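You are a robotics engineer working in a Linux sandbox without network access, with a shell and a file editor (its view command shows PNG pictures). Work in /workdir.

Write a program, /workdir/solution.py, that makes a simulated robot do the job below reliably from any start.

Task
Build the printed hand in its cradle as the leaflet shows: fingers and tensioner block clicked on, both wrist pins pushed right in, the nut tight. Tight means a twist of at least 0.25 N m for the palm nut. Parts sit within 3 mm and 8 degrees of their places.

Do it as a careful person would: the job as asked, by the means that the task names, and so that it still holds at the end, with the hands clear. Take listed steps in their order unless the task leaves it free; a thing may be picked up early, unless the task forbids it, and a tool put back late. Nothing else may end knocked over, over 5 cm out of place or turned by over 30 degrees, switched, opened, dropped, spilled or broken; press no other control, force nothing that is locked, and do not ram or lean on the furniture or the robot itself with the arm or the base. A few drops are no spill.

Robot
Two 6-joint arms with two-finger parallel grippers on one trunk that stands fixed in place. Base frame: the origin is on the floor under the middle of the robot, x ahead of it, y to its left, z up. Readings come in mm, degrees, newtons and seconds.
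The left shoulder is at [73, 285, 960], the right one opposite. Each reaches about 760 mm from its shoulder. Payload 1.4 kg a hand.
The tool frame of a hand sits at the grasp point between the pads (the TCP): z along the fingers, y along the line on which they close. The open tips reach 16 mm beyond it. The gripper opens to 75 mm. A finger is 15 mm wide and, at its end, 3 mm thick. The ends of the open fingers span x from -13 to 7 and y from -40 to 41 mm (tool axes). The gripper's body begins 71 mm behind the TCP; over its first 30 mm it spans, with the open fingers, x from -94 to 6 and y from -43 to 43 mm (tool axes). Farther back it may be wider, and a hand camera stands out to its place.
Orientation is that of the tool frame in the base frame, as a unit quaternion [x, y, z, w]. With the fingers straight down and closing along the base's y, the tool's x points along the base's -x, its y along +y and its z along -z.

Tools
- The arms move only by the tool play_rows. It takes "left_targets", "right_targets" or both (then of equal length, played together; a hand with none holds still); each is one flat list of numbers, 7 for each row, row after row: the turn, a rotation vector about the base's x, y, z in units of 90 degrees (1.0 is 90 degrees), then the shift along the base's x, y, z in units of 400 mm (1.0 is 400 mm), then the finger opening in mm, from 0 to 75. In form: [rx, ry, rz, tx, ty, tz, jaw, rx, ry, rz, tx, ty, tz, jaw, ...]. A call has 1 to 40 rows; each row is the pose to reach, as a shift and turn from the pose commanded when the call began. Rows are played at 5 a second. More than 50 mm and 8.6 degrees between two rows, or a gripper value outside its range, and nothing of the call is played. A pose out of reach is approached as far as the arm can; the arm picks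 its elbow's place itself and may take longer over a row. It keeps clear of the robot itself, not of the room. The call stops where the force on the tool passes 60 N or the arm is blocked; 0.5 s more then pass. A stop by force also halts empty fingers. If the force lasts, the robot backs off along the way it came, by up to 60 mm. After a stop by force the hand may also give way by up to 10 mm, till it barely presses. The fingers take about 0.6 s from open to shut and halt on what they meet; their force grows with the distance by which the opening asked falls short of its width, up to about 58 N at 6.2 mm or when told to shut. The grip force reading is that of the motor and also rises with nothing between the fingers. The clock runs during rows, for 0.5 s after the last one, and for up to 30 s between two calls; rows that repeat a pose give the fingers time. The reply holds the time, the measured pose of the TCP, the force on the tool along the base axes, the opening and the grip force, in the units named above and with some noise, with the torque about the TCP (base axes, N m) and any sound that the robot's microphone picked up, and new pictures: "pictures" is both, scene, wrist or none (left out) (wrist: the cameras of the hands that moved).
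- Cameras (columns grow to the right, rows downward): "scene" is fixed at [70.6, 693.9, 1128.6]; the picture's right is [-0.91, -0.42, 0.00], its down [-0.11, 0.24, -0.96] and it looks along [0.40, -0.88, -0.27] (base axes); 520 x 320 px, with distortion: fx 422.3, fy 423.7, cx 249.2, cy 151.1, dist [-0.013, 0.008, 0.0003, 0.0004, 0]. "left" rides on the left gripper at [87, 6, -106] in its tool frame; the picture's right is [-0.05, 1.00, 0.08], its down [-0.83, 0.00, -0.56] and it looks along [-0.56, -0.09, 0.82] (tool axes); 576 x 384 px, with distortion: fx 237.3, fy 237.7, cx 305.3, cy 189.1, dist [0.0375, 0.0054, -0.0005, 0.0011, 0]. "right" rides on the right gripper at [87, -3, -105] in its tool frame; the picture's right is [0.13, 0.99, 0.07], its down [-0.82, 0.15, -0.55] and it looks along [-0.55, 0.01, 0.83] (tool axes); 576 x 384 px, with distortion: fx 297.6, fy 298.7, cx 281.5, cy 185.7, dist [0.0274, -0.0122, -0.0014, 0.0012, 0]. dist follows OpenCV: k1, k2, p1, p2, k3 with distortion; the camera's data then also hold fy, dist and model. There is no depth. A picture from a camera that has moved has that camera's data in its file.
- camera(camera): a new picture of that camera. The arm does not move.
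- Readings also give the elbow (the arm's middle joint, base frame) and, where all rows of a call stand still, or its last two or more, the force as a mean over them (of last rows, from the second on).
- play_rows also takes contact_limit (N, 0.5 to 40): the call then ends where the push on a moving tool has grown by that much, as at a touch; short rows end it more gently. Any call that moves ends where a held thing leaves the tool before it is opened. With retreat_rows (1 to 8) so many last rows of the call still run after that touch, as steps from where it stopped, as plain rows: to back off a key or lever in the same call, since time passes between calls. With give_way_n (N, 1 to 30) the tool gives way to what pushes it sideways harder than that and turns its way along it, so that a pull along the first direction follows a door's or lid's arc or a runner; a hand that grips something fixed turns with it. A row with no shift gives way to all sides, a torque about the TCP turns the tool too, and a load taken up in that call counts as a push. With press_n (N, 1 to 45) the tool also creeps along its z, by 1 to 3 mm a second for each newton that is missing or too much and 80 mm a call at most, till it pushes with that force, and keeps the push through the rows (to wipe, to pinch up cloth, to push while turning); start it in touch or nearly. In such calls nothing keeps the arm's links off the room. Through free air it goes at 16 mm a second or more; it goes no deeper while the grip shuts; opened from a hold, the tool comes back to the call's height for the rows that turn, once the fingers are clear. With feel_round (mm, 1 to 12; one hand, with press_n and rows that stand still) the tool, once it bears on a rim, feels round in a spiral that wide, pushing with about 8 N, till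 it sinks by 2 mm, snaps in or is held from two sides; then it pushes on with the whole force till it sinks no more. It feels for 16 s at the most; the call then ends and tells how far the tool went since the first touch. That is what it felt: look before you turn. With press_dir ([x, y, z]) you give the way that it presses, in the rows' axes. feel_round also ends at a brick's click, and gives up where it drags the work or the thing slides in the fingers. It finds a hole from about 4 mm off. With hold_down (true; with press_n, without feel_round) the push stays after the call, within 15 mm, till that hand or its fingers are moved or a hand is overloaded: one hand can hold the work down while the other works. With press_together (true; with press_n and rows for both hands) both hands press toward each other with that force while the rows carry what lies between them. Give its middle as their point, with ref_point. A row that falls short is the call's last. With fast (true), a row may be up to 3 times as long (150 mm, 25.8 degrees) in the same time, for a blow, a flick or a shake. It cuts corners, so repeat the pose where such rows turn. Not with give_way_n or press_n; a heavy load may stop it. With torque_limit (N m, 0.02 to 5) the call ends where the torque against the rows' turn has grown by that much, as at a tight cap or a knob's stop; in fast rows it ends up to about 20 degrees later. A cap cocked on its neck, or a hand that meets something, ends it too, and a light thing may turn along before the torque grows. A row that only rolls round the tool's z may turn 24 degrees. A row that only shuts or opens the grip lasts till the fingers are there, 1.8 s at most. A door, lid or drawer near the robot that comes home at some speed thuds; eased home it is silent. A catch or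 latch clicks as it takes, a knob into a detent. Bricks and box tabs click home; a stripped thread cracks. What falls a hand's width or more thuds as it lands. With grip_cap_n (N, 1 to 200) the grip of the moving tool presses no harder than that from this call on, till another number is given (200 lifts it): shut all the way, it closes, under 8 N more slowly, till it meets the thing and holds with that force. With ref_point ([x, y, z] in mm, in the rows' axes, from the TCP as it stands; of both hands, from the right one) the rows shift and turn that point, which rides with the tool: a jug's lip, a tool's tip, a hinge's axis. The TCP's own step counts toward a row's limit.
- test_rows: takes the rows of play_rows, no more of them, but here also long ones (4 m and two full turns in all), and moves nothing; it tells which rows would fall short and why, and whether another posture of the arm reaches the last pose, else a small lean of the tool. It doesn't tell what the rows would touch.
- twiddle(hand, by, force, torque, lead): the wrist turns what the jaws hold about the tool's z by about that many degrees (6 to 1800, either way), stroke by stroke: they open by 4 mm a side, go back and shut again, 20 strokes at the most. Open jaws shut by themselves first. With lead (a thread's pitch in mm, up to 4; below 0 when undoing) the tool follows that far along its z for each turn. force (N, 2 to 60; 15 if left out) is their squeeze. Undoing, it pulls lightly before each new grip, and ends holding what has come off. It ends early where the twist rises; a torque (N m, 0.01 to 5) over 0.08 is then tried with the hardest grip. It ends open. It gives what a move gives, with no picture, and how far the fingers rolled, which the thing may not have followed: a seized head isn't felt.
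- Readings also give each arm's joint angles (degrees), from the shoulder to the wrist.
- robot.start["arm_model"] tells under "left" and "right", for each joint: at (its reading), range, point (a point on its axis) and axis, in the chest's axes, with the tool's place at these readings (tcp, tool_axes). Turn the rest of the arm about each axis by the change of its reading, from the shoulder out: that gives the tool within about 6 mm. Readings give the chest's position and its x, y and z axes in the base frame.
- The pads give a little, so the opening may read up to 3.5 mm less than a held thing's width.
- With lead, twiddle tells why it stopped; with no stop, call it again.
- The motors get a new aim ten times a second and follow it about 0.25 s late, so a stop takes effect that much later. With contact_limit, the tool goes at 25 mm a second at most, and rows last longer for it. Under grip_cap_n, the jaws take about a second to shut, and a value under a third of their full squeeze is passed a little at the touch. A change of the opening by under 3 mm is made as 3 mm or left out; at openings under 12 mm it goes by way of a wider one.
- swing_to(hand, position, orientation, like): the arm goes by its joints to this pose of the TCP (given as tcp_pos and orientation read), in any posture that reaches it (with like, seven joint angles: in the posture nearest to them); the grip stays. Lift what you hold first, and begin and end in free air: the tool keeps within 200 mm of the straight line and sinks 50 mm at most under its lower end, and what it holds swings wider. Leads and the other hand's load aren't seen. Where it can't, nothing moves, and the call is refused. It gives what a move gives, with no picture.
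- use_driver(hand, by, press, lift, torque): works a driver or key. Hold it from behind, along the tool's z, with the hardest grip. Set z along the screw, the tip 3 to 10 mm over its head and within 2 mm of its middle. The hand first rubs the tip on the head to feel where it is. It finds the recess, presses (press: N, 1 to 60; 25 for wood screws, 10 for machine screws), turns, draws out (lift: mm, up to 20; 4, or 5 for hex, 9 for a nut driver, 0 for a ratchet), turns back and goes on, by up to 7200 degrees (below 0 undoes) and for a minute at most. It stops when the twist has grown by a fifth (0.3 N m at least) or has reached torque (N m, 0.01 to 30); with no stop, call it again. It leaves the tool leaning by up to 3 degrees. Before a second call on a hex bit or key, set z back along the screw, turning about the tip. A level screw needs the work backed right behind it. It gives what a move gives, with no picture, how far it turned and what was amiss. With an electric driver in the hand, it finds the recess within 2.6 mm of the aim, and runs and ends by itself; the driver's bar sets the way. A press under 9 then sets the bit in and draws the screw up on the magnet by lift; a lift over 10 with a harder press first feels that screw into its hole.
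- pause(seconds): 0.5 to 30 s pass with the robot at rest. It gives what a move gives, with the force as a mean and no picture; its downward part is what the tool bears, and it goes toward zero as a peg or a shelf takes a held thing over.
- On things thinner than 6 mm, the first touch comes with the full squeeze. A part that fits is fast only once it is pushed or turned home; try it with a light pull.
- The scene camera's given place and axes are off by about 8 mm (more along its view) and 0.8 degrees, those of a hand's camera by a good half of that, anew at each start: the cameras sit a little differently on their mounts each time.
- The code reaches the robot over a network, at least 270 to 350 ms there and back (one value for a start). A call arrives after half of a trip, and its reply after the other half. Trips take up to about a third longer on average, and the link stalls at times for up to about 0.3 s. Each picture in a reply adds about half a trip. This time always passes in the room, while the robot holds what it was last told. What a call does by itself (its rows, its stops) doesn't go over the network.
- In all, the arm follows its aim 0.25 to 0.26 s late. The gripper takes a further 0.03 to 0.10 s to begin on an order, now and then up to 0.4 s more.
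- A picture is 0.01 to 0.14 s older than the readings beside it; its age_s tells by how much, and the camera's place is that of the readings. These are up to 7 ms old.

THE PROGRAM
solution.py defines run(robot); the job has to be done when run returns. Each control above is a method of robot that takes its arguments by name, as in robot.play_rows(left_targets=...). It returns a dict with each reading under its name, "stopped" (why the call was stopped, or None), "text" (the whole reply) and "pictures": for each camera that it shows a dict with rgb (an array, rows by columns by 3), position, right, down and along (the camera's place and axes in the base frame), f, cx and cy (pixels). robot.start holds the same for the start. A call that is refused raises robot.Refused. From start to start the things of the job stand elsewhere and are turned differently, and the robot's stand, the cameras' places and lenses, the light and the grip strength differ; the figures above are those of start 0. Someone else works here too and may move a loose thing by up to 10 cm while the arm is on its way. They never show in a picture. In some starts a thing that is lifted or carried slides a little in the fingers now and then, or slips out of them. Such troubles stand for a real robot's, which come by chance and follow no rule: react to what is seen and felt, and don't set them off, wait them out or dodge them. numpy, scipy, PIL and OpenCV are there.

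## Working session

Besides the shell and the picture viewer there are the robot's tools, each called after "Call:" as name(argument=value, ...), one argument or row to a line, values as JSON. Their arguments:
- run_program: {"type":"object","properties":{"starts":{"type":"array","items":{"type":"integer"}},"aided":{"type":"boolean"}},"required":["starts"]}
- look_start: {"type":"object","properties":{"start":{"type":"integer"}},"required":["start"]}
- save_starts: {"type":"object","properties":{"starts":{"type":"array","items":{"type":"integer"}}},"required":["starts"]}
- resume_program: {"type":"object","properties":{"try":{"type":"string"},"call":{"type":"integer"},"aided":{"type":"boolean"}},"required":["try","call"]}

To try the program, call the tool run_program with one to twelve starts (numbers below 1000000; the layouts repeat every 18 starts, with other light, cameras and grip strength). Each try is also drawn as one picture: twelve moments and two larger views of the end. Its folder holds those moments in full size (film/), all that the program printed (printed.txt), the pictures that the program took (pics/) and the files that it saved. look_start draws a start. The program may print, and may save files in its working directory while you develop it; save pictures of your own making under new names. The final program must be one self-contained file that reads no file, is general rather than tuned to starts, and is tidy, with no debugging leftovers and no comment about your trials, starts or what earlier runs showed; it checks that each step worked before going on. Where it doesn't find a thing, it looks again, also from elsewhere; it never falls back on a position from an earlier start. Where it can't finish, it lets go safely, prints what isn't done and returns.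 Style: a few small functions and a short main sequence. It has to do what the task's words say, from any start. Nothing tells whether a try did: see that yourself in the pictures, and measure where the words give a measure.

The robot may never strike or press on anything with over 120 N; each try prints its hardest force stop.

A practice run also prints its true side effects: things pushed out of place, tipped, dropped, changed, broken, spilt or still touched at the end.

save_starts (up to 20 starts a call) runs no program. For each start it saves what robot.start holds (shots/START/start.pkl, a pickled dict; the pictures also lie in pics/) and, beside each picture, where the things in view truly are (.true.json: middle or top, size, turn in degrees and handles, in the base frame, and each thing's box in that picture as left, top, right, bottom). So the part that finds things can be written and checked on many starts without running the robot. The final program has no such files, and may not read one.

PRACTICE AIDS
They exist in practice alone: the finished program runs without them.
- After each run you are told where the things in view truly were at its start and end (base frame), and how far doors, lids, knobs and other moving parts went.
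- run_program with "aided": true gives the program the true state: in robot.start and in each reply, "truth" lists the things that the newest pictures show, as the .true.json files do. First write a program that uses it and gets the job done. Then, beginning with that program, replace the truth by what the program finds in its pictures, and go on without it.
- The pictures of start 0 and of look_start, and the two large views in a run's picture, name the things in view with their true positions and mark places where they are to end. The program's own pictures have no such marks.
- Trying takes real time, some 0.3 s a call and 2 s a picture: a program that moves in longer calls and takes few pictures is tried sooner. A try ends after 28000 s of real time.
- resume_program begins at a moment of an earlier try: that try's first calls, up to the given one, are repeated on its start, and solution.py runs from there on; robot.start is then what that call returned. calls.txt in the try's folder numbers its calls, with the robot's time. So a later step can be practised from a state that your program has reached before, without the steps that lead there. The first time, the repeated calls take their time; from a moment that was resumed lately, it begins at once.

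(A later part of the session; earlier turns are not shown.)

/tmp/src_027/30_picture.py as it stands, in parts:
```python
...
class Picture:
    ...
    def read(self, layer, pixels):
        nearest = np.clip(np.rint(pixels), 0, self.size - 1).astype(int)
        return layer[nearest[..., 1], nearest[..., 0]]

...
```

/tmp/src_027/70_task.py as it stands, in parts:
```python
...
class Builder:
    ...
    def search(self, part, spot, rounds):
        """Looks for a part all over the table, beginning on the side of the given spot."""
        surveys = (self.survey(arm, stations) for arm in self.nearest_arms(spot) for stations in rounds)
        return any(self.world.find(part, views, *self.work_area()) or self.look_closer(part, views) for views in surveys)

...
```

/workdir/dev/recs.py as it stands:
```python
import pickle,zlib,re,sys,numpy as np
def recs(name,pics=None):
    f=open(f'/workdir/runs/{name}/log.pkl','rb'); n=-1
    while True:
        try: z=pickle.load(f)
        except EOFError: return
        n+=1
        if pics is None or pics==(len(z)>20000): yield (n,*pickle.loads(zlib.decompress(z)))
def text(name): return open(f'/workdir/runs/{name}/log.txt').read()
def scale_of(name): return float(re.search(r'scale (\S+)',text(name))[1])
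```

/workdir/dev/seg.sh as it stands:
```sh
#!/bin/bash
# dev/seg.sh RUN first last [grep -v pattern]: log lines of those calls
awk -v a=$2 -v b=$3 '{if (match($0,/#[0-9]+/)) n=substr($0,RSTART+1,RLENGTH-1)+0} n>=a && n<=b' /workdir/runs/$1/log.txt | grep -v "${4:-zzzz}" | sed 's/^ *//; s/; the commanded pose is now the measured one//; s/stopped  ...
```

View /workdir/v/a.png

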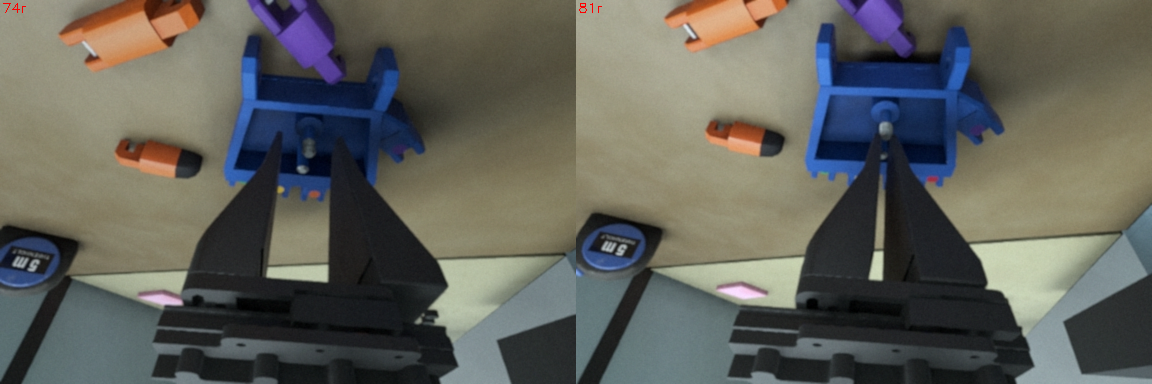

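```bash
cd /workdir && cat dev/pins.py; cat dev/levels.py; python3 dev/levels.py 027 | cut -c1-220; python3 dev/taps.py 027 | cut -c1-200
```

```text
# python3 dev/pins.py RUN a b : truth of pins/cuff/palm per picture, in the cradle's frame
import sys; sys.path.insert(0,'/workdir/dev')
from recs import *
name,a,b=sys.argv[1],int(sys.argv[2]),int(sys.argv[3]); g=np.array(re.search(r'level \S+ \[(\S+) (\S+) (\S+) (\S+)',text(name)).groups(),float); c=g[:3]; e=np.exp(-1j*np.radians(g[3]))
for n,nm,kw,r in recs(name,True):
    if n>b: break
    if n<a: continue
    out=[]
    for t in r.get('truth',[]):
        w=t['name'].split()[-1]; d=t['centre']-c; z=(d[0]+1j*d[1])*e
        if w in ('pin','cuff','palm') and np.linalg.norm(d)<130: out.append((w,z.imag,'%s %.0f %.1f %.0f/%s'%(w,z.real,z.imag,d[2],t.get('tilt') if w=='pin' else '%.0f,%s'%(t['yaw'],t.get('tilt')))))
    print(n,' | '.join(o[2] for o in sorted(out)))
import sys,os; sys.path.insert(0,'/workdir/dev')
from recs import *
from scipy.spatial.transform import Rotation as Ro
for name in sorted(x for x in os.listdir('/workdir/runs') if x.startswith(sys.argv[1])):
    tx=text(name); g=np.array(re.search(r'level \S+ \[(\S+) (\S+) (\S+) (\S+)',tx).groups(),float); c=g[:3]; R=Ro.from_euler('z',-g[3],degrees=True)
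    G={}
    for m in re.finditer(r'#(\d+) GAUGE (f|s)\w+ wrist pin (\S+) e=\S+ cuff \[(.*?)\]',tx): G.setdefault(int(m[1]),{})[m[2]]=float(m[3]); G[int(m[1])]['c']=np.array(m[4].split(),float)
    L=[(int(m[1]),m[2]) for m in re.finditer(r'#(\d+) LEVEL (f|s)',tx)]
    if not L: continue
    C={}
    for n,nm,kw,r in recs(name):
        if nm!='camera':
            if nm=='start': continue
            h=kw.get('hand') or ('left' if 'left_targets' in kw else 'right'); Q=Ro.from_quat(r[h+'_orientation'])
            C[n]=(R.apply(r[h+'_tcp_pos']+Q.apply((-2,0,8))-c),R.apply(r[h+'_ft_force']),r[h+'_opening'],'grip_cap_n' in kw)
    for n,w in L:
        a=max(k for k in G if k<n); b=min((k for k in G if k>n),default=None)
        if not b: continue
        grips=[k for k in C if a<k<=n and C[k][3]]; k0,k1=grips[1],grips[2]; o='s' if w=='f' else 'f'; sg=np.array([1,1 if w=='f' else -1,1])
        path=' '.join('%.1f,%.1f,%.1f'%tuple((C[k][0]-C[k0-1][0])*sg) for k in range(k0,k1+1) if k in C and k in (k0,k0+1,k1-1,k1))
        print(name[-2:],n,w,'%.1f>%.1f other %.1f>%.1f cx %.1f>%.1f |'%(G[a][w],G[b][w],G[a][o],G[b][o],G[a]['c'][3],G[b]['c'][3]),path,'| F %.0f %.0f %.0f'%tuple((C[k1-1][1]-C[k1][1])*sg))
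55 278 f 3.8>3.8 other 1.2>2.8 cx -0.2>-0.8 | -0.0,-0.2,0.0 1.5,-1.7,3.1 1.5,1.8,2.1 1.9,1.7,2.1 | F -1 -0 -0
55 308 f 4.8>1.2 other 0.0>1.5 cx -0.0>-0.3 | -0.1,0.3,-0.1 2.5,-1.2,4.7 0.8,2.8,3.8 1.7,3.4,3.7 | F -0 3 2
58 249 f 5.2>5.0 other -0.2>2.0 cx -0.4>-0.4 | 0.7,0.3,-0.5 2.6,0.2,3.6 1.2,2.5,1.9 1.8,4.0,1.9 | F 2 -1 -1
58 288 f 4.8>3.0 other 0.2>1.5 cx -0.4>-0.3 | 0.3,0.3,-0.1 -0.1,1.0,1.4 0.7,2.9,1.7 1.0,2.6,1.6 | F -1 1 0
61 371 f 4.5>1.5 other -0.5>-0.2 cx -0.3>0.1 | -0.5,0.1,0.0 0.2,0.8,1.5 0.9,2.6,1.9 1.8,3.3,2.2 | F -1 -0 0
66 369 f 3.5>0.8 other 0.0>3.5 cx -0.4>0.8 | 1.5,-0.1,2.4 2.2,0.6,3.7 2.3,0.9,4.1 1.8,1.2,3.8 | F -1 0 0
66 392 s 3.5>3.5 other 0.8>6.2 cx 0.8>-0.5 | -0.0,0.2,-1.1 1.5,-0.3,-1.0 0.1,0.9,0.9 -2.0,1.9,4.1 | F 0 -0 -1
66 411 f 6.2>1.5 other 3.5>4.5 cx -0.5>0.6 | 0.1,-0.0,-0.1 -1.5,-1.0,2.5 -0.9,3.6,2.9 -1.3,3.5,3.0 | F 0 -0 -1
66 439 s 4.5>inf other 1.5>6.0 cx 0.6>0.1 | -0.4,-0.5,-0.6 2.0,-1.5,-1.5 1.3,1.3,0.8 -3.2,3.8,1.3 | F 1 -1 -1
66 459 f 6.0>5.2 other inf>inf cx 0.1>0.5 | 1.0,-0.5,0.2 0.9,-2.9,4.8 0.4,2.8,2.9 0.3,2.9,2.9 | F 1 -0 0
66 476 f 5.2>3.8 other inf>inf cx 0.5>-0.2 | -0.1,1.0,-0.1 -0.7,-0.3,3.3 -2.9,2.4,3.0 -2.8,2.5,3.1 | F -1 1 0
66 498 f 3.8>2.5 other inf>inf cx -0.2>-0.2 | -1.2,-0.4,-0.8 -1.4,-1.1,1.9 -0.6,0.9,1.5 -0.4,1.6,2.0 | F -1 -0 -1
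66 889 f 4.0>0.8 other 3.5>4.8 cx 0.4>0.5 | 0.3,-0.1,0.2 -2.1,0.2,-0.5 -3.4,3.8,-0.8 -2.8,4.0,-0.8 | F -3 2 0
67 306 f 5.5>2.0 other -1.0>0.5 cx 0.3>0.2 | 0.3,0.3,-0.0 2.9,0.4,5.3 2.4,4.3,5.6 2.3,4.6,5.7 | F -0 -1 -0
67 392 s 5.0>2.5 other -0.5>1.2 cx 0.8>0.4 | -0.3,0.5,-0.6 1.1,0.3,6.1 0.5,2.9,4.7 1.1,3.5,5.3 | F -4 2 1
55 291 s 2.8>0.0 other 3.8>4.8 cy -0.4>0.4 | -0.6,0.3,-1.2 -0.5,0.4,-1.3 -0.6,0.2,-1.3 | F -1 -1 1
55 380 s 1.8>-0.5 other 1.2>1.8 cy -0.0>0.1 | -0.4,0.5,-1.2 -0.4,0.3,-1.3 -0.4,0.1,-1.2 | F -1 -0 0
55 393 f 1.8>-0.2 other -0.5>0.0 cy -0.1>0.1 | 2.4,-0.8,1.8 2.5,-0.9,2.2 3.2,-1.4,2.0 | F -1 0 0
58 232 s 1.8>-0.2 other 5.0>5.2 cy -0.4>-0.2 | 0.3,-0.2,0.4 0.9,0.4,1.7 0.7,0.4,2.0 | F 0 -0 -0
58 265 s 2.0>0.2 other 5.0>4.8 cy 0.9>0.3 | 0.1,-0.0,-0.1 0.9,-0.3,1.2 2.1,-0.5,1.8 | F -1 -1 1
58 302 f 3.0>-0.5 other 1.5>2.0 cy -0.2>-0.2 | 0.5,0.5,0.5 2.6,-0.8,2.3 2.6,-0.8,2.3 | F 0 1 0
58 316 s 2.0>0.0 other -0.5>-0.8 cy 0.2>-0.1 | -0.4,0.2,-0.1 -0.8,0.2,-0.2 -1.4,0.2,-0.4 | F -1 -1 0
61 258 f 3.2>0.0 other 2.0>2.5 cy 0.4>0.3 | -0.1,-0.7,-0.6 -0.1,-0.8,-1.9 -0.1,-0.5,-1.9 | F -0 1 1
61 273 s 2.5>-0.2 other 0.0>0.2 cy -0.3>-0.1 | -1.8,0.0,-2.1 -1.9,-0.1,-2.1 -1.9,-0.1,-2.1 | F -1 -0 1
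61 350 s 2.5>-0.5 other 4.5>4.5 cy -0.1>0.1 | 0.3,-0.0,0.2 1.3,-0.1,1.2 2.0,-0.3,1.1 | F -2 0 0
64 254 s 2.2>-0.2 other 0.5>0.8 cy -0.3>0.1 | -0.6,0.3,-1.0 -0.8,-0.7,-1.4 -0.8,-0.8,-1.4 | F 0 0 -2
66 516 f 2.5>0.2 other inf>inf cy -0.5>-0.6 | -2.3,0.1,-1.6 -3.9,0.1,-1.5 -3.8,0.4,-1.5 | F -2 -0 -0
66 678 s 2.2>0.0 other 0.8>0.2 cy -0.0>-0.4 | -0.4,-0.0,0.0 -0.4,-0.0,0.1 -0.4,-0.0,0.1 | F -1 -0 -0
67 319 f 2.0>0.2 other 0.5>0.5 cy -0.2>-0.1 | -0.2,0.6,-0.1 -0.2,0.5,-0.1 -0.2,0.4,-0.1 | F 1 1 0
67 374 f 2.5>-0.5 other 4.8>5.0 cy -0.1>-0.1 | 0.9,-0.4,0.8 0.9,-0.9,0.8 1.1,-0.5,0.8 | F 0 -0 0
67 406 s 2.5>0.0 other 1.2>1.5 cy -0.2>-0.1 | 0.2,0.3,-0.8 -2.0,0.8,-2.2 -1.9,0.3,-2.1 | F -0 -1 -1
69 268 f 1.8>0.0 other 1.2>1.5 cy -0.1>0.2 | -0.5,-0.0,-0.2 -1.2,0.2,-0.9 -1.2,0.2,-0.9 | F 1 -0 1
69 316 s 2.5>0.2 other 1.2>1.2 cy 0.1>-0.1 | -0.9,0.8,-0.6 -0.8,0.7,-0.7 -0.9,0.2,-0.7 | F 1 -1 -0
```

```bash
cd /workdir && grep -n "def cradle_solids" -A10 src/20_shapes.py; grep -n "def cuff_solids" -A22 src/20_shapes.py; grep -h "STOCK\|PLAN\|LOWER\|RESULT" runs/027_start66/log.txt | cut -c1-170; grep -h "PLAN sec\|LOWER sec" runs/027_start67/log.txt | cut -c1-170
```

```text
95:def cradle_solids():
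96-    return ([(box(-145.5, 135.3, -95.2, 132.5, -19.8, -13.9), 'own'), (box(-104.3, -92.3, 52.2, 124.7, -15, -13.8), 'dot'),
97-             (box(-132, -1.7, -46.8, 46.8, -13.9, 0), 'rest'), (box(-132, -128, -46.8, 46.8, 0, 4.9), 'rest'),
98-             (prism(mirrored([(-1.7, 46.8), (66, 55.6)], 1), -13.9, 0), 'rest'),
99-             (prism(arch(34, 15.5, 37), -113.3, -49.8, 0), 'rest')]
100-            + [(moved(knuckle, box(-28, rest, -9.9, 9.9, -13.9, 0)), 'rest') for knuckle, _, _, rest in FINGERS.values()]
101-            + [(prism(circle(0, 22.2 * side, 2.7), 0, 8.5), 'steel') for side in (1, -1)])
102-
103-
104-def jaw_solids(side, opening):
105-    """The two fingers of a gripper, in its tool frame."""
82:def cuff_solids():
83-    outer, inner = arch(40.2, 14.6, 42.4), arch(35.4, 14.6, 37.9)
84-    solids = [(prism([*outer[i:i + 2], *inner[i:i + 2]], -47.1, 42.7, 0), 'own') for i in range(len(outer) - 1)]
85-    for side in (1, -1):
86-        solids += [(prism(lobe(42.7, 62.9, 23.6, 3.9), 34 * side, 40.2 * side, 1), 'own'),
87-                   (prism(circle(54.4, 14.4, 4.3), 33.9 * side, 40.3 * side, 1), 'dot')]
88-    return solids + [(box(-19.9, 19.9, -13.6, 13.6, 40.6, 43.1), 'own'), (box(-12.7, 12.7, -7.3, 7.3, 43.1, 52.8), 'own')]
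89-
90-
91-def block_solids():
92-    return [slab(19.7, 13.8, 17), (box(-13, 13, -7.6, 7.6, -0.1, 1), 'slot'), *(dot(x, 0, 2.8, 17.5) for x in (-11.6, 0, 11.6))]
93-
94-
95-def cradle_solids():
96-    return ([(box(-145.5, 135.3, -95.2, 132.5, -19.8, -13.9), 'own'), (box(-104.3, -92.3, 52.2, 124.7, -15, -13.8), 'dot'),
97-             (box(-132, -1.7, -46.8, 46.8, -13.9, 0), 'rest'), (box(-132, -128, -46.8, 46.8, 0, 4.9), 'rest'),
98-             (prism(mirrored([(-1.7, 46.8), (66, 55.6)], 1), -13.9, 0), 'rest'),
99-             (prism(arch(34, 15.5, 37), -113.3, -49.8, 0), 'rest')]
100-            + [(moved(knuckle, box(-28, rest, -9.9, 9.9, -13.9, 0)), 'rest') for knuckle, _, _, rest in FINGERS.values()]
101-            + [(prism(circle(0, 22.2 * side, 2.7), 0, 8.5), 'steel') for side in (1, -1)])
102-
103-
104-def jaw_solids(side, opening):
STOCK scale 0.947 level 743.8 [462 -113 762 6 0] [655 -178 743 7 0] 0.48 0.35 0.29 0.37 0.45 0.33 0.35 0.31 0.40 0.46 0.36 0.36 0.71 0.57 0.63 0.42 0.42 0.41
#40 t=52 PLAN palm at [635 296 744 -157 0] left cost 3 w 14 lean 30  relay [401 295 744 90 0]
#62 t=54 PLAN palm at [401 295 744 90 0] left cost 1 w 14 lean 6  relay [360 175 744 45 0]
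#80 t=55 PLAN palm at [360 175 743 45 0] right cost 17 w 14 lean 24  
  #131 LOWER palm [0.0 0.0 -0.0 0.6 0.5 1.6] base 
  #136 RESULT palm e=0.61 c=0.77 lat 2.2 ray -1.1 rot 0.5 [0.1 -0.5 0.1 1.3 -0.3 0.3] | true [-1.2 -0.2 2.3] -84 0
#136 t=58 PLAN cuff at [480 91 743 168 0] left cost 3 w 14 lean 12  relay [426 114 743 60 0]
#149 t=59 PLAN cuff at [514 155 743 179 1] left cost 3 w 14 lean 12  relay [426 114 743 60 0]
#168 t=60 PLAN cuff at [426 114 743 60 0] right cost 8 w 14 lean 30  
  #206 LOWER cuff [-0.0 -0.4 -0.4 -1.8 1.4 1.1] base [-0.0 -0.0 0.3 2.2 -0.3 0.7]
  #211 RESULT cuff e=0.76 c=0.87 lat 1.0 ray -2.0 rot 0.3 [-0.0 0.2 -0.2 -0.8 1.3 0.1] | true [-0.9 -0.5 1.7] -84 0
#211 t=62 PLAN first wrist pin at [484 291 751 76 0] left cost 1 w 18 lean -12  relay [371 78 751 120 0]
#236 t=64 PLAN first wrist pin at [371 78 751 120 0] right cost 2 w 18 lean -24  
  #270 LOWER first wrist pin [0.4 -0.0 -0.8 1.0 0.8 -0.3] base [0.1 -0.1 0.8 0.0 -0.3 0.2]
  #275 RESULT first wrist pin e=0.32 c=0.50 lat 2.7 ray 4.0 rot 2.0 [0.0 0.0 -1.3 -0.4 -0.5 -0.0] | true [-1.2 -0.1 0.4] 166 96
#275 t=66 PLAN second wrist pin at [339 148 751 139 1] left cost 1 w 18 lean -12  relay [371 78 751 120 0]
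#297 t=68 PLAN second wrist pin at [371 78 751 120 0] right cost 11 w 18 lean -6  
  #344 LOWER second wrist pin [0.4 0.7 1.2 -0.7 -0.8 -2.0] base [0.0 0.3 -1.0 -0.7 0.8 0.2]
  #349 RESULT second wrist pin e=0.44 c=0.53 lat 2.1 ray -1.6 rot 1.1 [-0.0 -0.0 -0.0 0.7 -0.2 -0.0] | true [-0.7 0.8 -0.5] 94 95
#518 t=88 PLAN second wrist pin at [400 -50 758 180 0] right cost 10 w 27 lean -6  relay [392 -261 752 165 0]
#544 t=92 PLAN second wrist pin at [392 -261 752 165 0] right cost 13 w 18 lean -6  
  #577 LOWER second wrist pin [-0.1 0.2 0.8 -3.8 -0.6 -0.4] base [0.0 0.3 -1.1 -0.9 0.7 0.2]
  #592 LOWER second wrist pin [1.5 1.2 1.3 -3.3 -1.1 -1.2] base [-0.0 0.2 -1.1 -0.7 0.8 0.2]
  #597 RESULT second wrist pin e=0.45 c=0.51 lat 1.8 ray -1.4 rot 2.8 [-0.0 0.0 0.6 0.2 -0.3 -0.0] | true [-0.6 1.5 -1.0] -166 96
#600 t=102 PLAN first wrist pin at [508 -217 752 -10 0] right cost 6 w 27 lean -12  relay [391 -302 752 105 0]
#626 t=106 PLAN first wrist pin at [391 -302 752 105 0] right cost 2 w 18 lean -24  
  #652 LOWER first wrist pin [0.3 0.3 -0.2 -0.6 1.2 -0.1] base [-0.1 -0.1 0.6 0.1 -0.1 0.2]
  #657 RESULT first wrist pin e=0.57 c=0.49 lat 1.5 ray 2.6 rot 0.7 [0.0 0.0 0.2 -0.4 0.4 0.0] | true [0.3 -0.6 -0.8] 8 95
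#684 t=117 PLAN tensioner block at [616 -416 744 -18 1] right cost 6 w 26 lean 30  
#696 t=120 PLAN tensioner block at [616 -417 744 -18 1] right cost 6 w 26 lean 30  
  #728 LOWER tensioner block [0.5 -1.4 -0.3 3.5 1.5 7.6] base [-0.1 -0.3 -0.1 0.9 0.5 0.1]
  #740 LOWER tensioner block [0.7 -1.4 0.2 4.4 2.7 7.5] base [-0.0 -0.4 -0.2 1.0 0.4 0.2]
  #754 LOWER tensioner block [0.9 -2.1 0.0 5.7 3.2 7.3] base [-0.2 -0.4 -0.3 0.9 0.5 0.2]
  #767 LOWER tensioner block [0.8 -1.0 0.2 3.5 2.0 7.6] base [-0.2 -0.4 -0.3 1.1 0.3 0.2]
  #778 LOWER tensioner block [0.6 -2.0 -0.3 7.8 2.6 5.8] base [-0.1 -0.3 -0.3 0.6 0.5 0.2]
  #791 LOWER tensioner block [0.3 -2.0 0.1 1.7 1.4 7.7] base [0.0 -0.3 -0.4 1.0 0.3 0.3]
#813 t=162 PLAN tensioner block at [385 85 744 2 0] right cost 6 w 26 lean 12  
  #854 LOWER tensioner block [-0.1 -0.1 -0.2 0.5 0.2 1.5] base [0.1 -0.3 -0.1 0.3 0.1 0.2]
  #859 RESULT tensioner block e=0.79 c=0.53 lat 3.5 ray -1.7 rot 1.2 [-0.0 0.3 0.2 1.3 0.2 0.1] 
#165 t=62 PLAN second wrist pin at [243 -249 750 -50 0] right cost 4 w 27 lean -18  relay [348 -139 751 -30 0]
#183 t=63 PLAN second wrist pin at [348 -139 750 -30 0] right cost 2 w 18 lean -24  
  #216 LOWER second wrist pin [-0.1 0.6 2.8 -5.3 -1.4 0.8] base [-0.3 -0.1 -1.0 -0.0 0.2 0.2]
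  #230 LOWER second wrist pin [-0.2 -0.8 1.6 -5.4 -1.1 0.7] base [-0.3 -0.0 -1.3 -0.1 0.3 0.1]
  #249 LOWER second wrist pin [-0.3 -0.3 2.0 -5.3 -1.2 0.8] base [-0.3 -0.1 -1.2 -0.1 0.2 0.2]
  #261 LOWER second wrist pin [0.0 1.4 0.6 -14.7 -1.0 -3.4] base [-0.4 0.1 -1.5 -0.1 0.2 0.2]
  #281 LOWER second wrist pin [-1.1 0.1 0.1 1.2 -0.8 0.0] base [0.1 -0.2 -1.2 0.3 0.3 0.1]
```

```bash
cd /workdir && cat dev/tcp.py; W=200 dev/seg.sh 027_start66 696 756; python3 dev/tcp.py 027_start66 712 756
```

```text
# python3 dev/tcp.py RUN a b : read TCP (cradle frame), force, opening per call; truth of pins at pictures
import sys; sys.path.insert(0,'/workdir/dev')
from recs import *
from scipy.spatial.transform import Rotation as Ro
name,a,b=sys.argv[1],int(sys.argv[2]),int(sys.argv[3]); g=np.array(re.search(r'level \S+ \[(\S+) (\S+) (\S+) (\S+)',text(name)).groups(),float); c=g[:3]; R=Ro.from_euler('z',-g[3],degrees=True)
for n,nm,kw,r in recs(name):
    if n>b: break
    if n<a: continue
    if nm=='camera':
        o=[(t['name'].split()[-1],*R.apply(t['centre']-c),t.get('tilt')) for t in r.get('truth',[]) if t['name'].split()[-1] in ('pin','cuff','palm') and np.linalg.norm(t['centre']-c)<130]
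        print(n,'   ',' | '.join('%s %.0f %.0f %.0f/%s'%x for x in sorted(o,key=lambda x:(x[0],x[2]))))
    else:
        h=kw.get('hand') or ('left' if 'left_targets' in kw else 'right'); Q=Ro.from_quat(r[h+'_orientation'])
        print(n,'%.1f %.1f %.1f'%tuple(R.apply(r[h+'_tcp_pos']+Q.apply((-2,0,8))-c)),'F %.0f %.0f %.0f'%tuple(R.apply(r[h+'_ft_force'])),'w%.0f'%r[h+'_opening'])
#696 find tensioner block 3v 0.47 [616 -417 744 -18 1] 
#696 t=120 PLAN tensioner block at [616 -417 744 -18 1] right cost 6 w 26 lean 30  
#698 confirm True e=0.65 c=0.40 lat 1.0 ray -0.5 rot 1.6 
#701 confirm True e=0.38 c=0.10 lat 4.9 ray 1.2 rot 0.2 
#702 confirm False e=0.38 c=0.10 lat 0.2 ray -1.9 rot 0.2 
#714 hold w=25.4 e=0.41 c=0.01 lat 1.1 ray 0.4 rot 0.8 [0.2 0.6 0.7 1.6 0.6 -0.0] 
#716 hold w=25.4 e=0.42 c=0.47 lat 0.7 ray -2.1 rot 3.0 [-0.0 -0.3 3.1 1.6 1.1 -0.2] 
#721 hold w=25.4 e=0.55 c=0.49 lat 0.1 ray -1.9 rot 0.9 [-0.6 -0.4 3.2 1.7 1.1 -0.3] 
#728 hold w=25.4 e=0.53 c=0.51 lat 0.0 ray -2.2 rot 0.6 [-0.4 -0.5 3.3 1.8 1.1 -0.4] 
#728 LOWER tensioner block [0.5 -1.4 -0.3 3.5 1.5 7.6] base [-0.1 -0.3 -0.1 0.9 0.5 0.1]
#730 hold w=25.4 e=0.54 c=0.54 lat 0.0 ray -1.8 rot 0.3 [-0.7 -0.6 3.3 1.9 1.0 -0.5] 
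#734 hold w=25.4 e=0.53 c=0.47 lat 0.1 ray -2.1 rot 0.8 [-0.5 -0.6 3.4 1.9 1.1 -0.6] 
#740 hold w=25.4 e=0.55 c=0.51 lat 0.1 ray -1.8 rot 0.2 [-0.5 -0.6 3.4 2.0 1.1 -0.6] 
#740 LOWER tensioner block [0.7 -1.4 0.2 4.4 2.7 7.5] base [-0.0 -0.4 -0.2 1.0 0.4 0.2]
#742 hold w=25.4 e=0.52 c=0.52 lat 0.0 ray -1.8 rot 0.2 [-0.6 -0.5 3.3 2.1 1.0 -0.7] 
#744 hold w=25.4 e=0.52 c=0.47 lat 0.1 ray -1.7 rot 0.7 [-0.4 -0.6 3.4 2.1 1.1 -0.8] 
#754 hold w=25.4 e=0.53 c=0.53 lat 0.1 ray -1.6 rot 0.3 [-0.5 -0.7 3.4 2.2 1.0 -0.9] 
#754 LOWER tensioner block [0.9 -2.1 0.0 5.7 3.2 7.3] base [-0.2 -0.4 -0.3 0.9 0.5 0.2]
#756 hold w=25.4 e=0.49 c=0.54 lat 0.2 ray -1.6 rot 0.9 [-0.1 -0.7 2.8 2.3 1.2 -0.9] 
712 125.3 -322.8 -13.6 F 1 -0 5 w25
713 110.2 -319.2 9.9 F 1 -1 -2 w25
714     cuff -66 -0 27/0 | palm 24 10 20/0 | pin -23 37 14/96
715 -73.3 -8.2 103.8 F -2 -1 -0 w25
716     cuff -66 -0 27/0 | palm 24 10 20/0 | pin -23 -38 14/95 | pin -23 37 14/96
717 -72.2 -10.1 57.4 F -1 -1 1 w25
718 -68.0 -11.2 69.1 F 3 2 -2 w25
719 -69.6 -12.5 65.3 F -3 -1 -0 w25
720 -68.7 -10.4 68.4 F 5 2 -1 w25
721     cuff -66 -0 27/0 | palm 24 10 20/0 | pin -23 -38 14/95 | pin -22 37 14/96
722 -70.1 -11.3 58.4 F -1 -1 2 w25
723 -69.1 -10.6 61.0 F 3 2 -1 w25
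724 -68.6 -10.2 56.7 F -2 -2 2 w25
725 -65.1 -9.3 56.2 F 0 1 2 w25
726 -63.7 -8.6 55.7 F -1 -1 5 w25
727 -64.2 -8.5 55.7 F -1 -2 6 w25
728     cuff -64 -0 27/0 | palm 25 9 20/0 | pin -21 -38 14/96 | pin -20 36 14/95
729 -64.3 -8.2 66.7 F -1 -1 -1 w25
730     cuff -64 -0 27/0 | palm 25 9 20/0 | pin -21 -38 14/96 | pin -21 36 14/96
731 -68.6 -10.2 67.8 F -3 -2 0 w25
732 -68.3 -10.9 65.6 F -2 -1 0 w25
733 -67.9 -9.8 66.2 F -2 -1 -0 w25
734     cuff -64 -0 27/0 | palm 25 9 20/0 | pin -21 -38 14/96 | pin -21 36 14/96
735 -66.3 -9.8 60.0 F -0 1 2 w25
736 -66.3 -10.5 56.6 F -0 0 1 w25
737 -64.5 -9.5 56.2 F -1 0 3 w25
738 -62.1 -9.1 56.0 F 0 1 4 w25
739 -62.7 -8.4 55.5 F -2 -1 9 w25
740     cuff -64 -0 27/0 | palm 25 9 20/0 | pin -20 -38 14/96 | pin -20 36 14/96
741 -62.2 -8.7 65.7 F 3 2 -1 w25
742     cuff -64 -0 27/0 | palm 25 9 20/0 | pin -21 -38 14/96 | pin -20 36 14/96
743 -67.0 -11.8 66.9 F -3 -1 -0 w25
744     cuff -64 -0 27/0 | palm 25 9 20/0 | pin -21 -38 14/96 | pin -20 36 14/96
745 -65.0 -9.5 56.7 F -2 -1 2 w25
746 -68.7 -11.2 57.0 F 1 0 -0 w25
747 -67.8 -9.5 60.1 F 4 0 -1 w25
748 -66.1 -9.9 61.9 F -1 -0 -2 w25
749 -65.7 -9.7 56.9 F -1 -1 2 w25
750 -64.9 -8.8 56.2 F -1 -0 2 w25
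751 -61.5 -7.4 55.7 F -0 1 5 w25
752 -60.9 -7.2 55.5 F -0 -0 6 w25
753 -61.4 -7.2 55.2 F -2 -2 8 w25
754     cuff -64 -0 27/0 | palm 25 9 20/0 | pin -20 -38 14/96 | pin -20 37 14/95
755 -61.8 -7.5 63.5 F -1 0 -1 w25
756     cuff -64 -0 27/0 | palm 25 9 20/0 | pin -21 -39 14/97 | pin -20 36 14/96
```

```bash
cd /workdir && python3 dev/pics.py 027_start66 702 714 721 728 845 854 -c 3 -s 1.6 --crop 160 20 400 260; W=200 dev/seg.sh 027_start66 813 860
```

```text
6 (768, 1152, 3)
#813 find tensioner block 3v 0.41 [385 85 744 2 0] 
#813 t=162 PLAN tensioner block at [385 85 744 2 0] right cost 6 w 26 lean 12  
#819 confirm True e=0.57 c=0.54 lat 1.0 ray -0.4 rot 2.4 
#822 confirm True e=0.65 c=0.44 lat 1.4 ray -0.7 rot 1.8 
#835 hold w=25.4 e=0.77 c=0.37 lat 0.7 ray -1.7 rot 0.9 [0.1 0.6 0.6 -0.2 -0.1 -1.5] 
#837 hold w=25.4 e=0.77 c=0.42 lat 0.1 ray -2.5 rot 0.3 [0.2 0.4 0.6 -0.1 -0.1 -1.7] 
#842 hold w=25.4 e=0.77 c=0.42 lat 0.0 ray -3.3 rot 0.2 [0.2 0.4 0.7 0.1 -0.1 -1.8] 
#854 hold w=25.4 e=0.80 c=0.42 lat 0.0 ray -3.7 rot 0.2 [0.2 0.4 0.7 0.2 -0.1 -2.0] 
#854 LOWER tensioner block [-0.1 -0.1 -0.2 0.5 0.2 1.5] base [0.1 -0.3 -0.1 0.3 0.1 0.2]
#859 RESULT tensioner block e=0.79 c=0.53 lat 3.5 ray -1.7 rot 1.2 [-0.0 0.3 0.2 1.3 0.2 0.1] 
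#859 BRIDGE right [9] [26 35 78 64 3 17]
```

View /workdir/v/a.png

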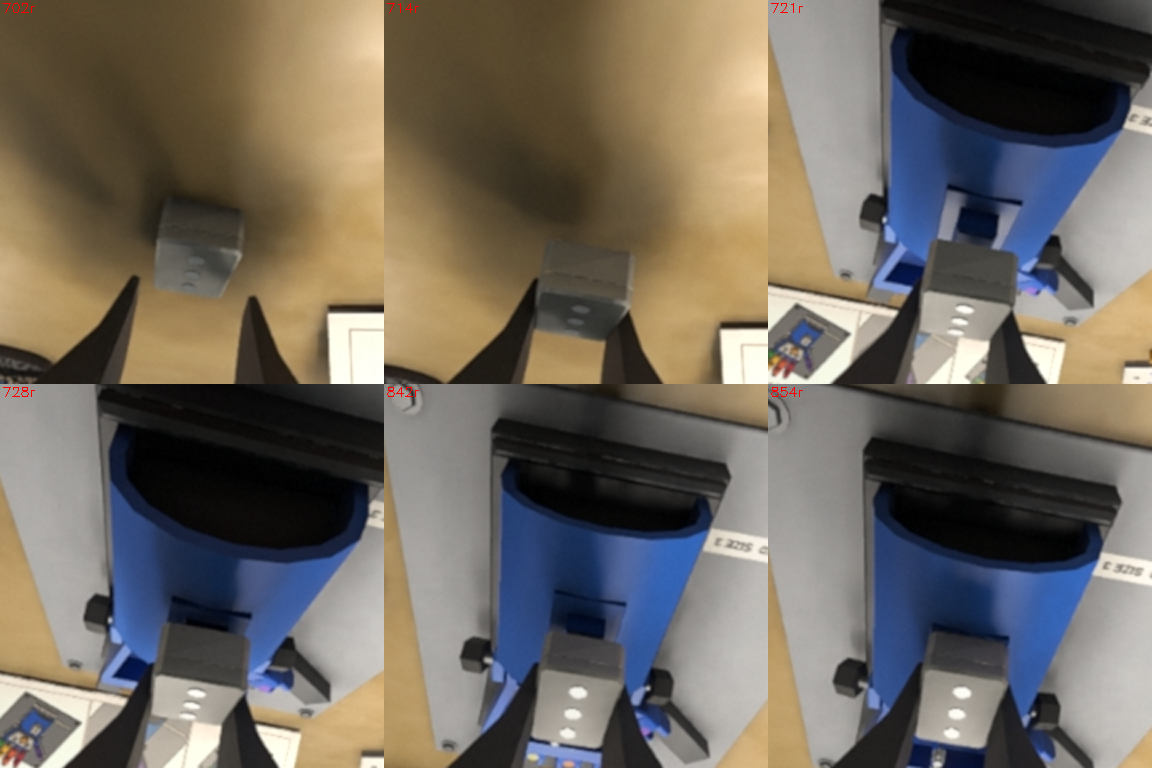

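```bash
cd /workdir && cat > /tmp/holds.py <<'E'
import re,glob,sys,numpy as np,collections
np.set_printoptions(precision=1,suppress=True,linewidth=200)
D=collections.defaultdict(list)
for f in sorted(glob.glob('/workdir/runs/02[1-9]*/log.txt')):
    t=open(f).read(); m=re.search(r'STOCK scale (\S+)',t)
    if not m: continue
    sc=float(m[1]); last=None
    for l in t.split('\n'):
        if m:=re.search(r'PLAN (.*?) at .* (left|right) cost .* lean (\S+)',l): side,lean=m[2],float(m[3]); first=True
        if m:=re.search(r'hold w=(\S+) e=(\S+) c=\S+ lat (\S+) ray (\S+) rot (\S+) \[(.*?)\]',l): last=[float(m[i]) for i in range(1,6)]+list(map(float,m[6].split()))
        if (m:=re.search(r'LOWER (.*?) \[(.*?)\]',l)) and last and first:
            first=False; D[m[1]].append((f[14:25],sc,side[0],lean,np.array(last),np.array(m[2].split(),float)))
for k,v in D.items():
    a=np.array([x[4] for x in v]); print(k,len(v),np.median(a,0),a.std(0)[3:])
for x in D[sys.argv[1]]: print(*x)
E
python3 /tmp/holds.py 'tensioner block'
```

```text
palm 49 [12.6  0.6  0.1 -0.2  0.3 -0.2  0.1 -0.3 -0.2  0.  -0.4] [0.4 0.2 0.3 0.3 0.7 0.7 0.1 0.9]
green link 24 [14.5  0.5  0.1 -0.2  1.1 -0.1  0.5 -0.2 -0.1  0.  -0.4] [1.  0.7 1.3 0.7 0.3 0.9 0.2 0.8]
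yellow link 23 [14.8  0.6  0.1  0.   1.2  0.1  0.3 -0.2  0.4  0.  -0.5] [1.1 0.8 0.5 0.5 0.5 0.9 0.1 0.6]
orange link 17 [14.2  0.6  0.2  0.   1.4 -0.2  0.3 -0.3  0.3  0.  -0.2] [1.1 0.5 0.5 0.5 0.5 0.8 0.1 1. ]
red link 19 [14.2  0.6  0.2  0.6  0.8 -0.3  0.1 -0.1 -0.5  0.  -0.1] [0.8 1.  0.5 0.4 0.5 0.8 0.1 0.7]
purple link 22 [14.   0.5  0.1 -0.2  1.1 -0.3  0.5  0.  -0.5 -0.1 -0.2] [1.  0.5 1.1 0.6 0.2 0.9 0.2 0.8]
green tip 27 [14.8  0.6  0.1 -0.5  1.2 -0.4  0.4  0.3 -0.1 -0.1 -0.3] [1.3 0.8 0.6 1.1 0.6 0.7 0.1 0.9]
yellow tip 19 [13.9  0.7  0.1 -0.6  0.9  0.1  0.5 -0.3 -0.2  0.  -0.6] [1.  0.7 0.6 0.5 0.5 0.9 0.1 0.7]
orange tip 26 [13.9  0.7  0.2 -0.6  1.1 -0.3  0.6 -0.3 -0.2  0.  -0.3] [1.1 1.1 0.4 0.6 0.5 0.9 0.1 0.7]
red tip 25 [14.   0.7  0.2 -0.3  1.   0.   0.4 -0.2 -0.4  0.  -0.3] [0.9 0.8 0.6 0.8 0.7 1.  0.1 0.9]
tendon bar 14 [44.1  0.7  0.6 -1.9  1.9 -0.3  1.2 -0.1 -0.5 -0.3 -0.6] [1.6 0.8 0.3 0.7 0.2 1.1 0.5 1.1]
cover 11 [45.9  0.8  0.1 -0.5  0.4  0.4  0.5  0.   0.2 -0.1 -0.4] [0.8 0.4 0.4 0.5 0.3 1.5 0.2 0.6]
nut 13 [22.   0.5  0.2 -2.3  0.7  0.   2.2  0.   0.1  0.  -0.4] [0.9 0.9 0.3 2.1 0.1 1.1 0.2 0.5]
cuff 42 [12.9  0.8  0.2  0.2  0.4 -0.1 -0.5  0.   0.1 -0.1 -0.1] [0.5 0.5 0.6 0.5 0.3 0.9 0.5 0.6]
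first wrist pin 61 [16.8  0.5  0.3  0.   1.1 -0.3  0.3 -0.7 -0.6 -0.2 -0.2] [2.  0.8 1.1 1.6 0.8 1.3 0.3 1. ]
second wrist pin 55 [16.8  0.5  0.3  0.1  1.5 -0.5  0.5  0.6 -0.4  0.1 -0.3] [1.7 0.9 1.2 1.7 0.7 1.1 0.3 0.7]
tensioner block 45 [25.2  0.8  0.1 -2.1  0.5  0.1  0.8  0.1  0.   0.  -0.8] [1.  0.3 0.6 1.  0.5 1.1 0.2 1.2]
purple tip 12 [14.6  0.5  0.2  0.9  1.4  0.   1.3  0.1  0.2  0.1  0.3] [0.6 0.6 1.1 0.7 0.6 0.6 0.2 1.1]
021_start38 0.878 r 12.0 [23.4  0.8  0.1 -1.3  0.3  0.1  0.7 -0.1 -1.4 -0.1 -2.1] [-0.1  0.5 -0.4 -1.3 -0.3  2.3]
021_start39 0.876 r 25.0 [23.1  0.7  0.4  0.5  1.1 -0.   1.7  0.4  0.3 -0.2  0.9] [ 0.4 -0.3 -0.1 -0.7  1.4 10. ]
021_start39 0.876 r 6.0 [23.3  0.8  0.1 -2.9  0.6  0.4  2.5  0.1 -0.6 -0.  -1.1] [-0.7  0.6 -0.2  2.3 -0.2  9.9]
021_start45 0.875 r 12.0 [23.5  0.8  0.1 -3.6  0.6  0.6  1.8  1.   1.8  0.2 -0.9] [ 1.  -0.5  0.   0.2 -0.1  1.5]
021_start51 0.998 r 12.0 [26.6  0.8  0.1 -2.7  0.4 -0.7  0.9 -0.3  1.1  0.   0.4] [-0.3 -0.6 -0.3  0.1  0.3  1.7]
022_start39 0.876 r 6.0 [23.3  0.8  0.1 -3.6  0.5  0.5  2.4  0.4 -0.9 -0.  -2.6] [-0.3 -0.3 -0.7 -0.3 -0.1  1.5]
022_start45 0.876 r 13.0 [23.5  0.8  0.1 -2.9  0.4 -0.7  1.4  0.1 -0.8 -0.2 -1.6] [-0.3 -0.  -0.4 -0.3  0.1  1.5]
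022_start48 0.944 r 31.0 [25.2  0.7  0.  -3.9  0.1 -0.   1.1 -0.1 -1.   0.4 -0.9] [-0.6  0.   0.3  1.3  0.5  0.8]
022_start50 0.9 l 29.0 [24.   0.8  0.1  0.5  0.2 -1.3 -0.5  0.2  1.6 -0.2  1.5] [-0.2  0.2  0.6 -2.1  0.2  2.8]
022_start51 0.998 r 12.0 [26.8  0.8  0.1 -2.1  0.4  0.2  1.1 -0.2 -0.3  0.2 -2.3] [ 0.5 -0.1 -0.3  0.4 -0.1  2.4]
023_start39 0.876 r 6.0 [23.3  0.8  0.2 -0.9  0.9  0.6  1.6  0.   0.2  0.  -0. ] [-0.9  0.3 -0.4 -0.8 -0.3  2.2]
023_start39 0.876 r 24.0 [23.1  0.8  0.  -4.2  0.3  0.5 -0.1  0.3  1.3  0.2 -0.1] [-0.2 -0.5  0.1  1.4  0.2  1. ]
023_start39 0.876 r 6.0 [23.3  0.7  0.1 -1.8  0.6  1.   0.4  0.1 -0.2  0.1 -0.7] [-0.4  1.3  1.3 -1.4 -0.1  1.7]
023_start41 0.953 r 12.0 [25.5  0.8  0.  -1.4  0.1 -0.1  0.2 -0.1  0.4 -0.1 -1.6] [ 0.1  0.2 -0.   0.6 -0.1  2.4]
023_start42 0.884 r 11.0 [23.7  0.8  0.1 -2.   0.6 -0.2  1.1 -0.  -0.2  0.2 -1.3] [ 0.7 -0.8  0.3  0.8 -0.2  2.4]
023_start44 0.93 r 13.0 [24.8  0.8  0.1 -1.7  0.2  0.2  2.3 -0.3  0.2  0.2 -0.7] [ 0.2 -0.2 -0.1  0.8 -0.1  2.6]
023_start45 0.875 r 13.0 [23.5  0.8  0.1 -2.7  0.3 -0.5  1.1  0.2  0.   0.1 -0.3] [-0.2  0.9 -0.1 -1.   0.2  1.3]
023_start48 0.943 r 31.0 [25.2  0.7  0.1 -2.3  0.6 -0.1  0.3 -0.   0.2  0.1 -1.8] [-0.1  0.2  0.1 -0.  -0.1  1.7]
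023_start48 0.943 r 30.0 [25.4  0.7  0.1 -2.6  0.8  0.1 -0.5 -0.4 -1.2  0.2 -0.7] [-0.  -0.5  0.1  0.2  0.3  1.4]
023_start49 0.94 r 12.0 [25.2  0.8  0.  -0.4  0.2  0.7  1.1  0.5 -0.  -0.  -0.6] [-0.1  0.7  0.3 -1.8 -0.1  3.3]
023_start49 0.94 r -6.0 [25.2  0.6  0.4 -1.   0.9  0.2  0.2  0.3  0.2 -0.  -0.5] [-0.3 -0.5 -0.  -0.2  0.4  1.8]
023_start49 0.94 r 30.0 [25.2  0.7  0.  -2.9  0.2  0.4 -0.4  0.5 -0.7 -0.1 -0.5] [ 0.  -0.1 -0.3  0.5  0.1  1.5]
023_start49 0.94 r 12.0 [25.2  0.8  0.  -2.5  0.1 -0.2 -0.5 -0.  -1.2 -0.1 -1.6] [-0.2 -0.2  0.3 -0.6  0.5  1.6]
023_start49 0.94 r -6.0 [25.2  0.5  0.2 -2.4  1.  -0.1 -2.5  0.2  0.3 -0.1 -0.8] [ 0.  -0.8  0.2 -0.2  0.1  0.7]
023_start51 0.997 r 13.0 [26.8  0.8  0.  -1.6  0.1  0.2  0.8  0.  -0.7  0.1 -2.3] [ 0.  -0.7 -0.   1.  -0.2  2.8]
023_start53 1.001 r 19.0 [27.1  0.8  0.1 -1.5  0.2  1.7  1.7 -0.2 -0.5  0.1  0.4] [ 0.3 -0.4 -0.4  1.7 -0.6  1.8]
025_start50 0.899 l 30.0 [24.   0.6  0.2 -2.9  0.6 -0.7 -0.1 -0.1  0.  -0.2 -1.6] [ 0.4 -0.   0.1  0.4 -0.1  1.7]
026_start54 0.984 r 13.0 [26.5  0.8  0.1 -1.5  0.6  0.9  2.   0.2 -1.4  0.2 -2.1] [-0.6  0.9  0.2 -1.9  0.4  2.1]
026_start55 0.875 r -0.0 [23.4  0.6  0.1 -1.3  0.8  0.6  2.2  0.  -0.   0.1 -0.2] [-0.3  0.9 -0.1 -1.4 -0.1  2.6]
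026_start56 0.875 r 12.0 [23.2  0.8  0.  -1.3  0.1  0.3  1.4  0.   0.6  0.2 -0. ] [-0.2  0.2 -0.1 -0.8 -0.2  2.3]
026_start58 0.927 r 5.0 [24.8  0.7  0.  -1.7  0.5 -0.2  0.7 -0.   1.   0.1 -0.1] [ 0.2 -0.9  0.1  1.  -0.4  1.3]
026_start61 0.99 l 19.0 [26.9  0.8  0.1 -2.1  0.7 -0.5  0.3  0.7 -1.3 -0.  -0.9] [-0.  -0.4  0.1  0.3 -0.4  1.6]
026_start64 1.007 r 19.0 [27.1  0.7  0.2 -1.7  0.8 -0.1  0.4  0.  -0.4  0.  -2.9] [ 0.4 -0.3  0.1  1.6 -0.3  1.9]
026_start66 0.947 r 30.0 [25.4  0.7  0.2 -3.1  0.7  0.2  1.2  0.2  5.4  0.1 -6.5] [-0.6 -0.4 -0.4  0.7  0.8  1.3]
026_start67 0.939 r 12.0 [25.1  0.8  0.  -1.8  0.1  0.7  1.7 -0.1  0.4  0.1 -0.3] [-0.3 -0.9  0.1  2.3  0.  11.8]
026_start69 0.996 r 13.0 [26.7  0.8  0.1 -2.3  0.4 -0.5  0.6  0.3 -0.5 -0.  -0.7] [ 0.1 -0.7  0.2  1.1 -0.3  1.6]
026_start71 1.001 r 25.0 [27.   0.7  0.1 -2.7  0.5  1.7  1.3 -0.1 -0.5  0.3 -0.6] [-0.2  0.  -0.1 -0.1 -0.5  9.9]
027_start55 0.875 r 0.0 [23.4  0.6  0.4  0.1  0.2  0.7 -1.5  0.   0.2  0.2 -0.9] [-0.2 -0.5 -0.  -0.3 -0.1  1.9]
027_start58 0.926 r 6.0 [24.8  0.7  0.1 -1.7  0.5 -0.3  0.3  0.4 -0.5  0.1 -1.4] [ 0.4 -1.3  0.2  1.  -0.3  1.3]
027_start61 0.99 l 19.0 [26.6  0.8  0.1 -1.7  0.5 -0.1  0.8  0.3 -0.6  0.   0.1] [ 0.3 -0.8  0.1 -0.6 -0.4  2.5]
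027_start64 1.006 r 18.0 [27.1  0.7  0.1 -2.6  0.5 -1.   1.2  0.5  0.9 -0.1 -0.1] [ 0.3 -0.6 -0.3  1.5 -0.   1.6]
027_start66 0.947 r 30.0 [25.4  0.5  0.  -2.2  0.6 -0.4 -0.5  3.3  1.8  1.1 -0.4] [ 0.5 -1.4 -0.3  3.5  1.5  7.6]
027_start66 0.947 r 12.0 [25.4  0.8  0.  -3.7  0.2  0.2  0.4  0.7  0.2 -0.1 -2. ] [-0.1 -0.1 -0.2  0.5  0.2  1.5]
027_start67 0.938 r 12.0 [25.1  0.8  0.1 -1.8  0.3  0.8  1.7 -0.1  1.   0.  -1. ] [ 0.1  0.2 -0.3 -0.5 -0.2  1. ]
027_start69 0.998 r 13.0 [26.7  0.8  0.1 -2.5  0.3 -0.1  0.6  0.2  0.4  0.  -1.2] [-0.1 -0.7  0.2  0.9  0.   1.5]
```

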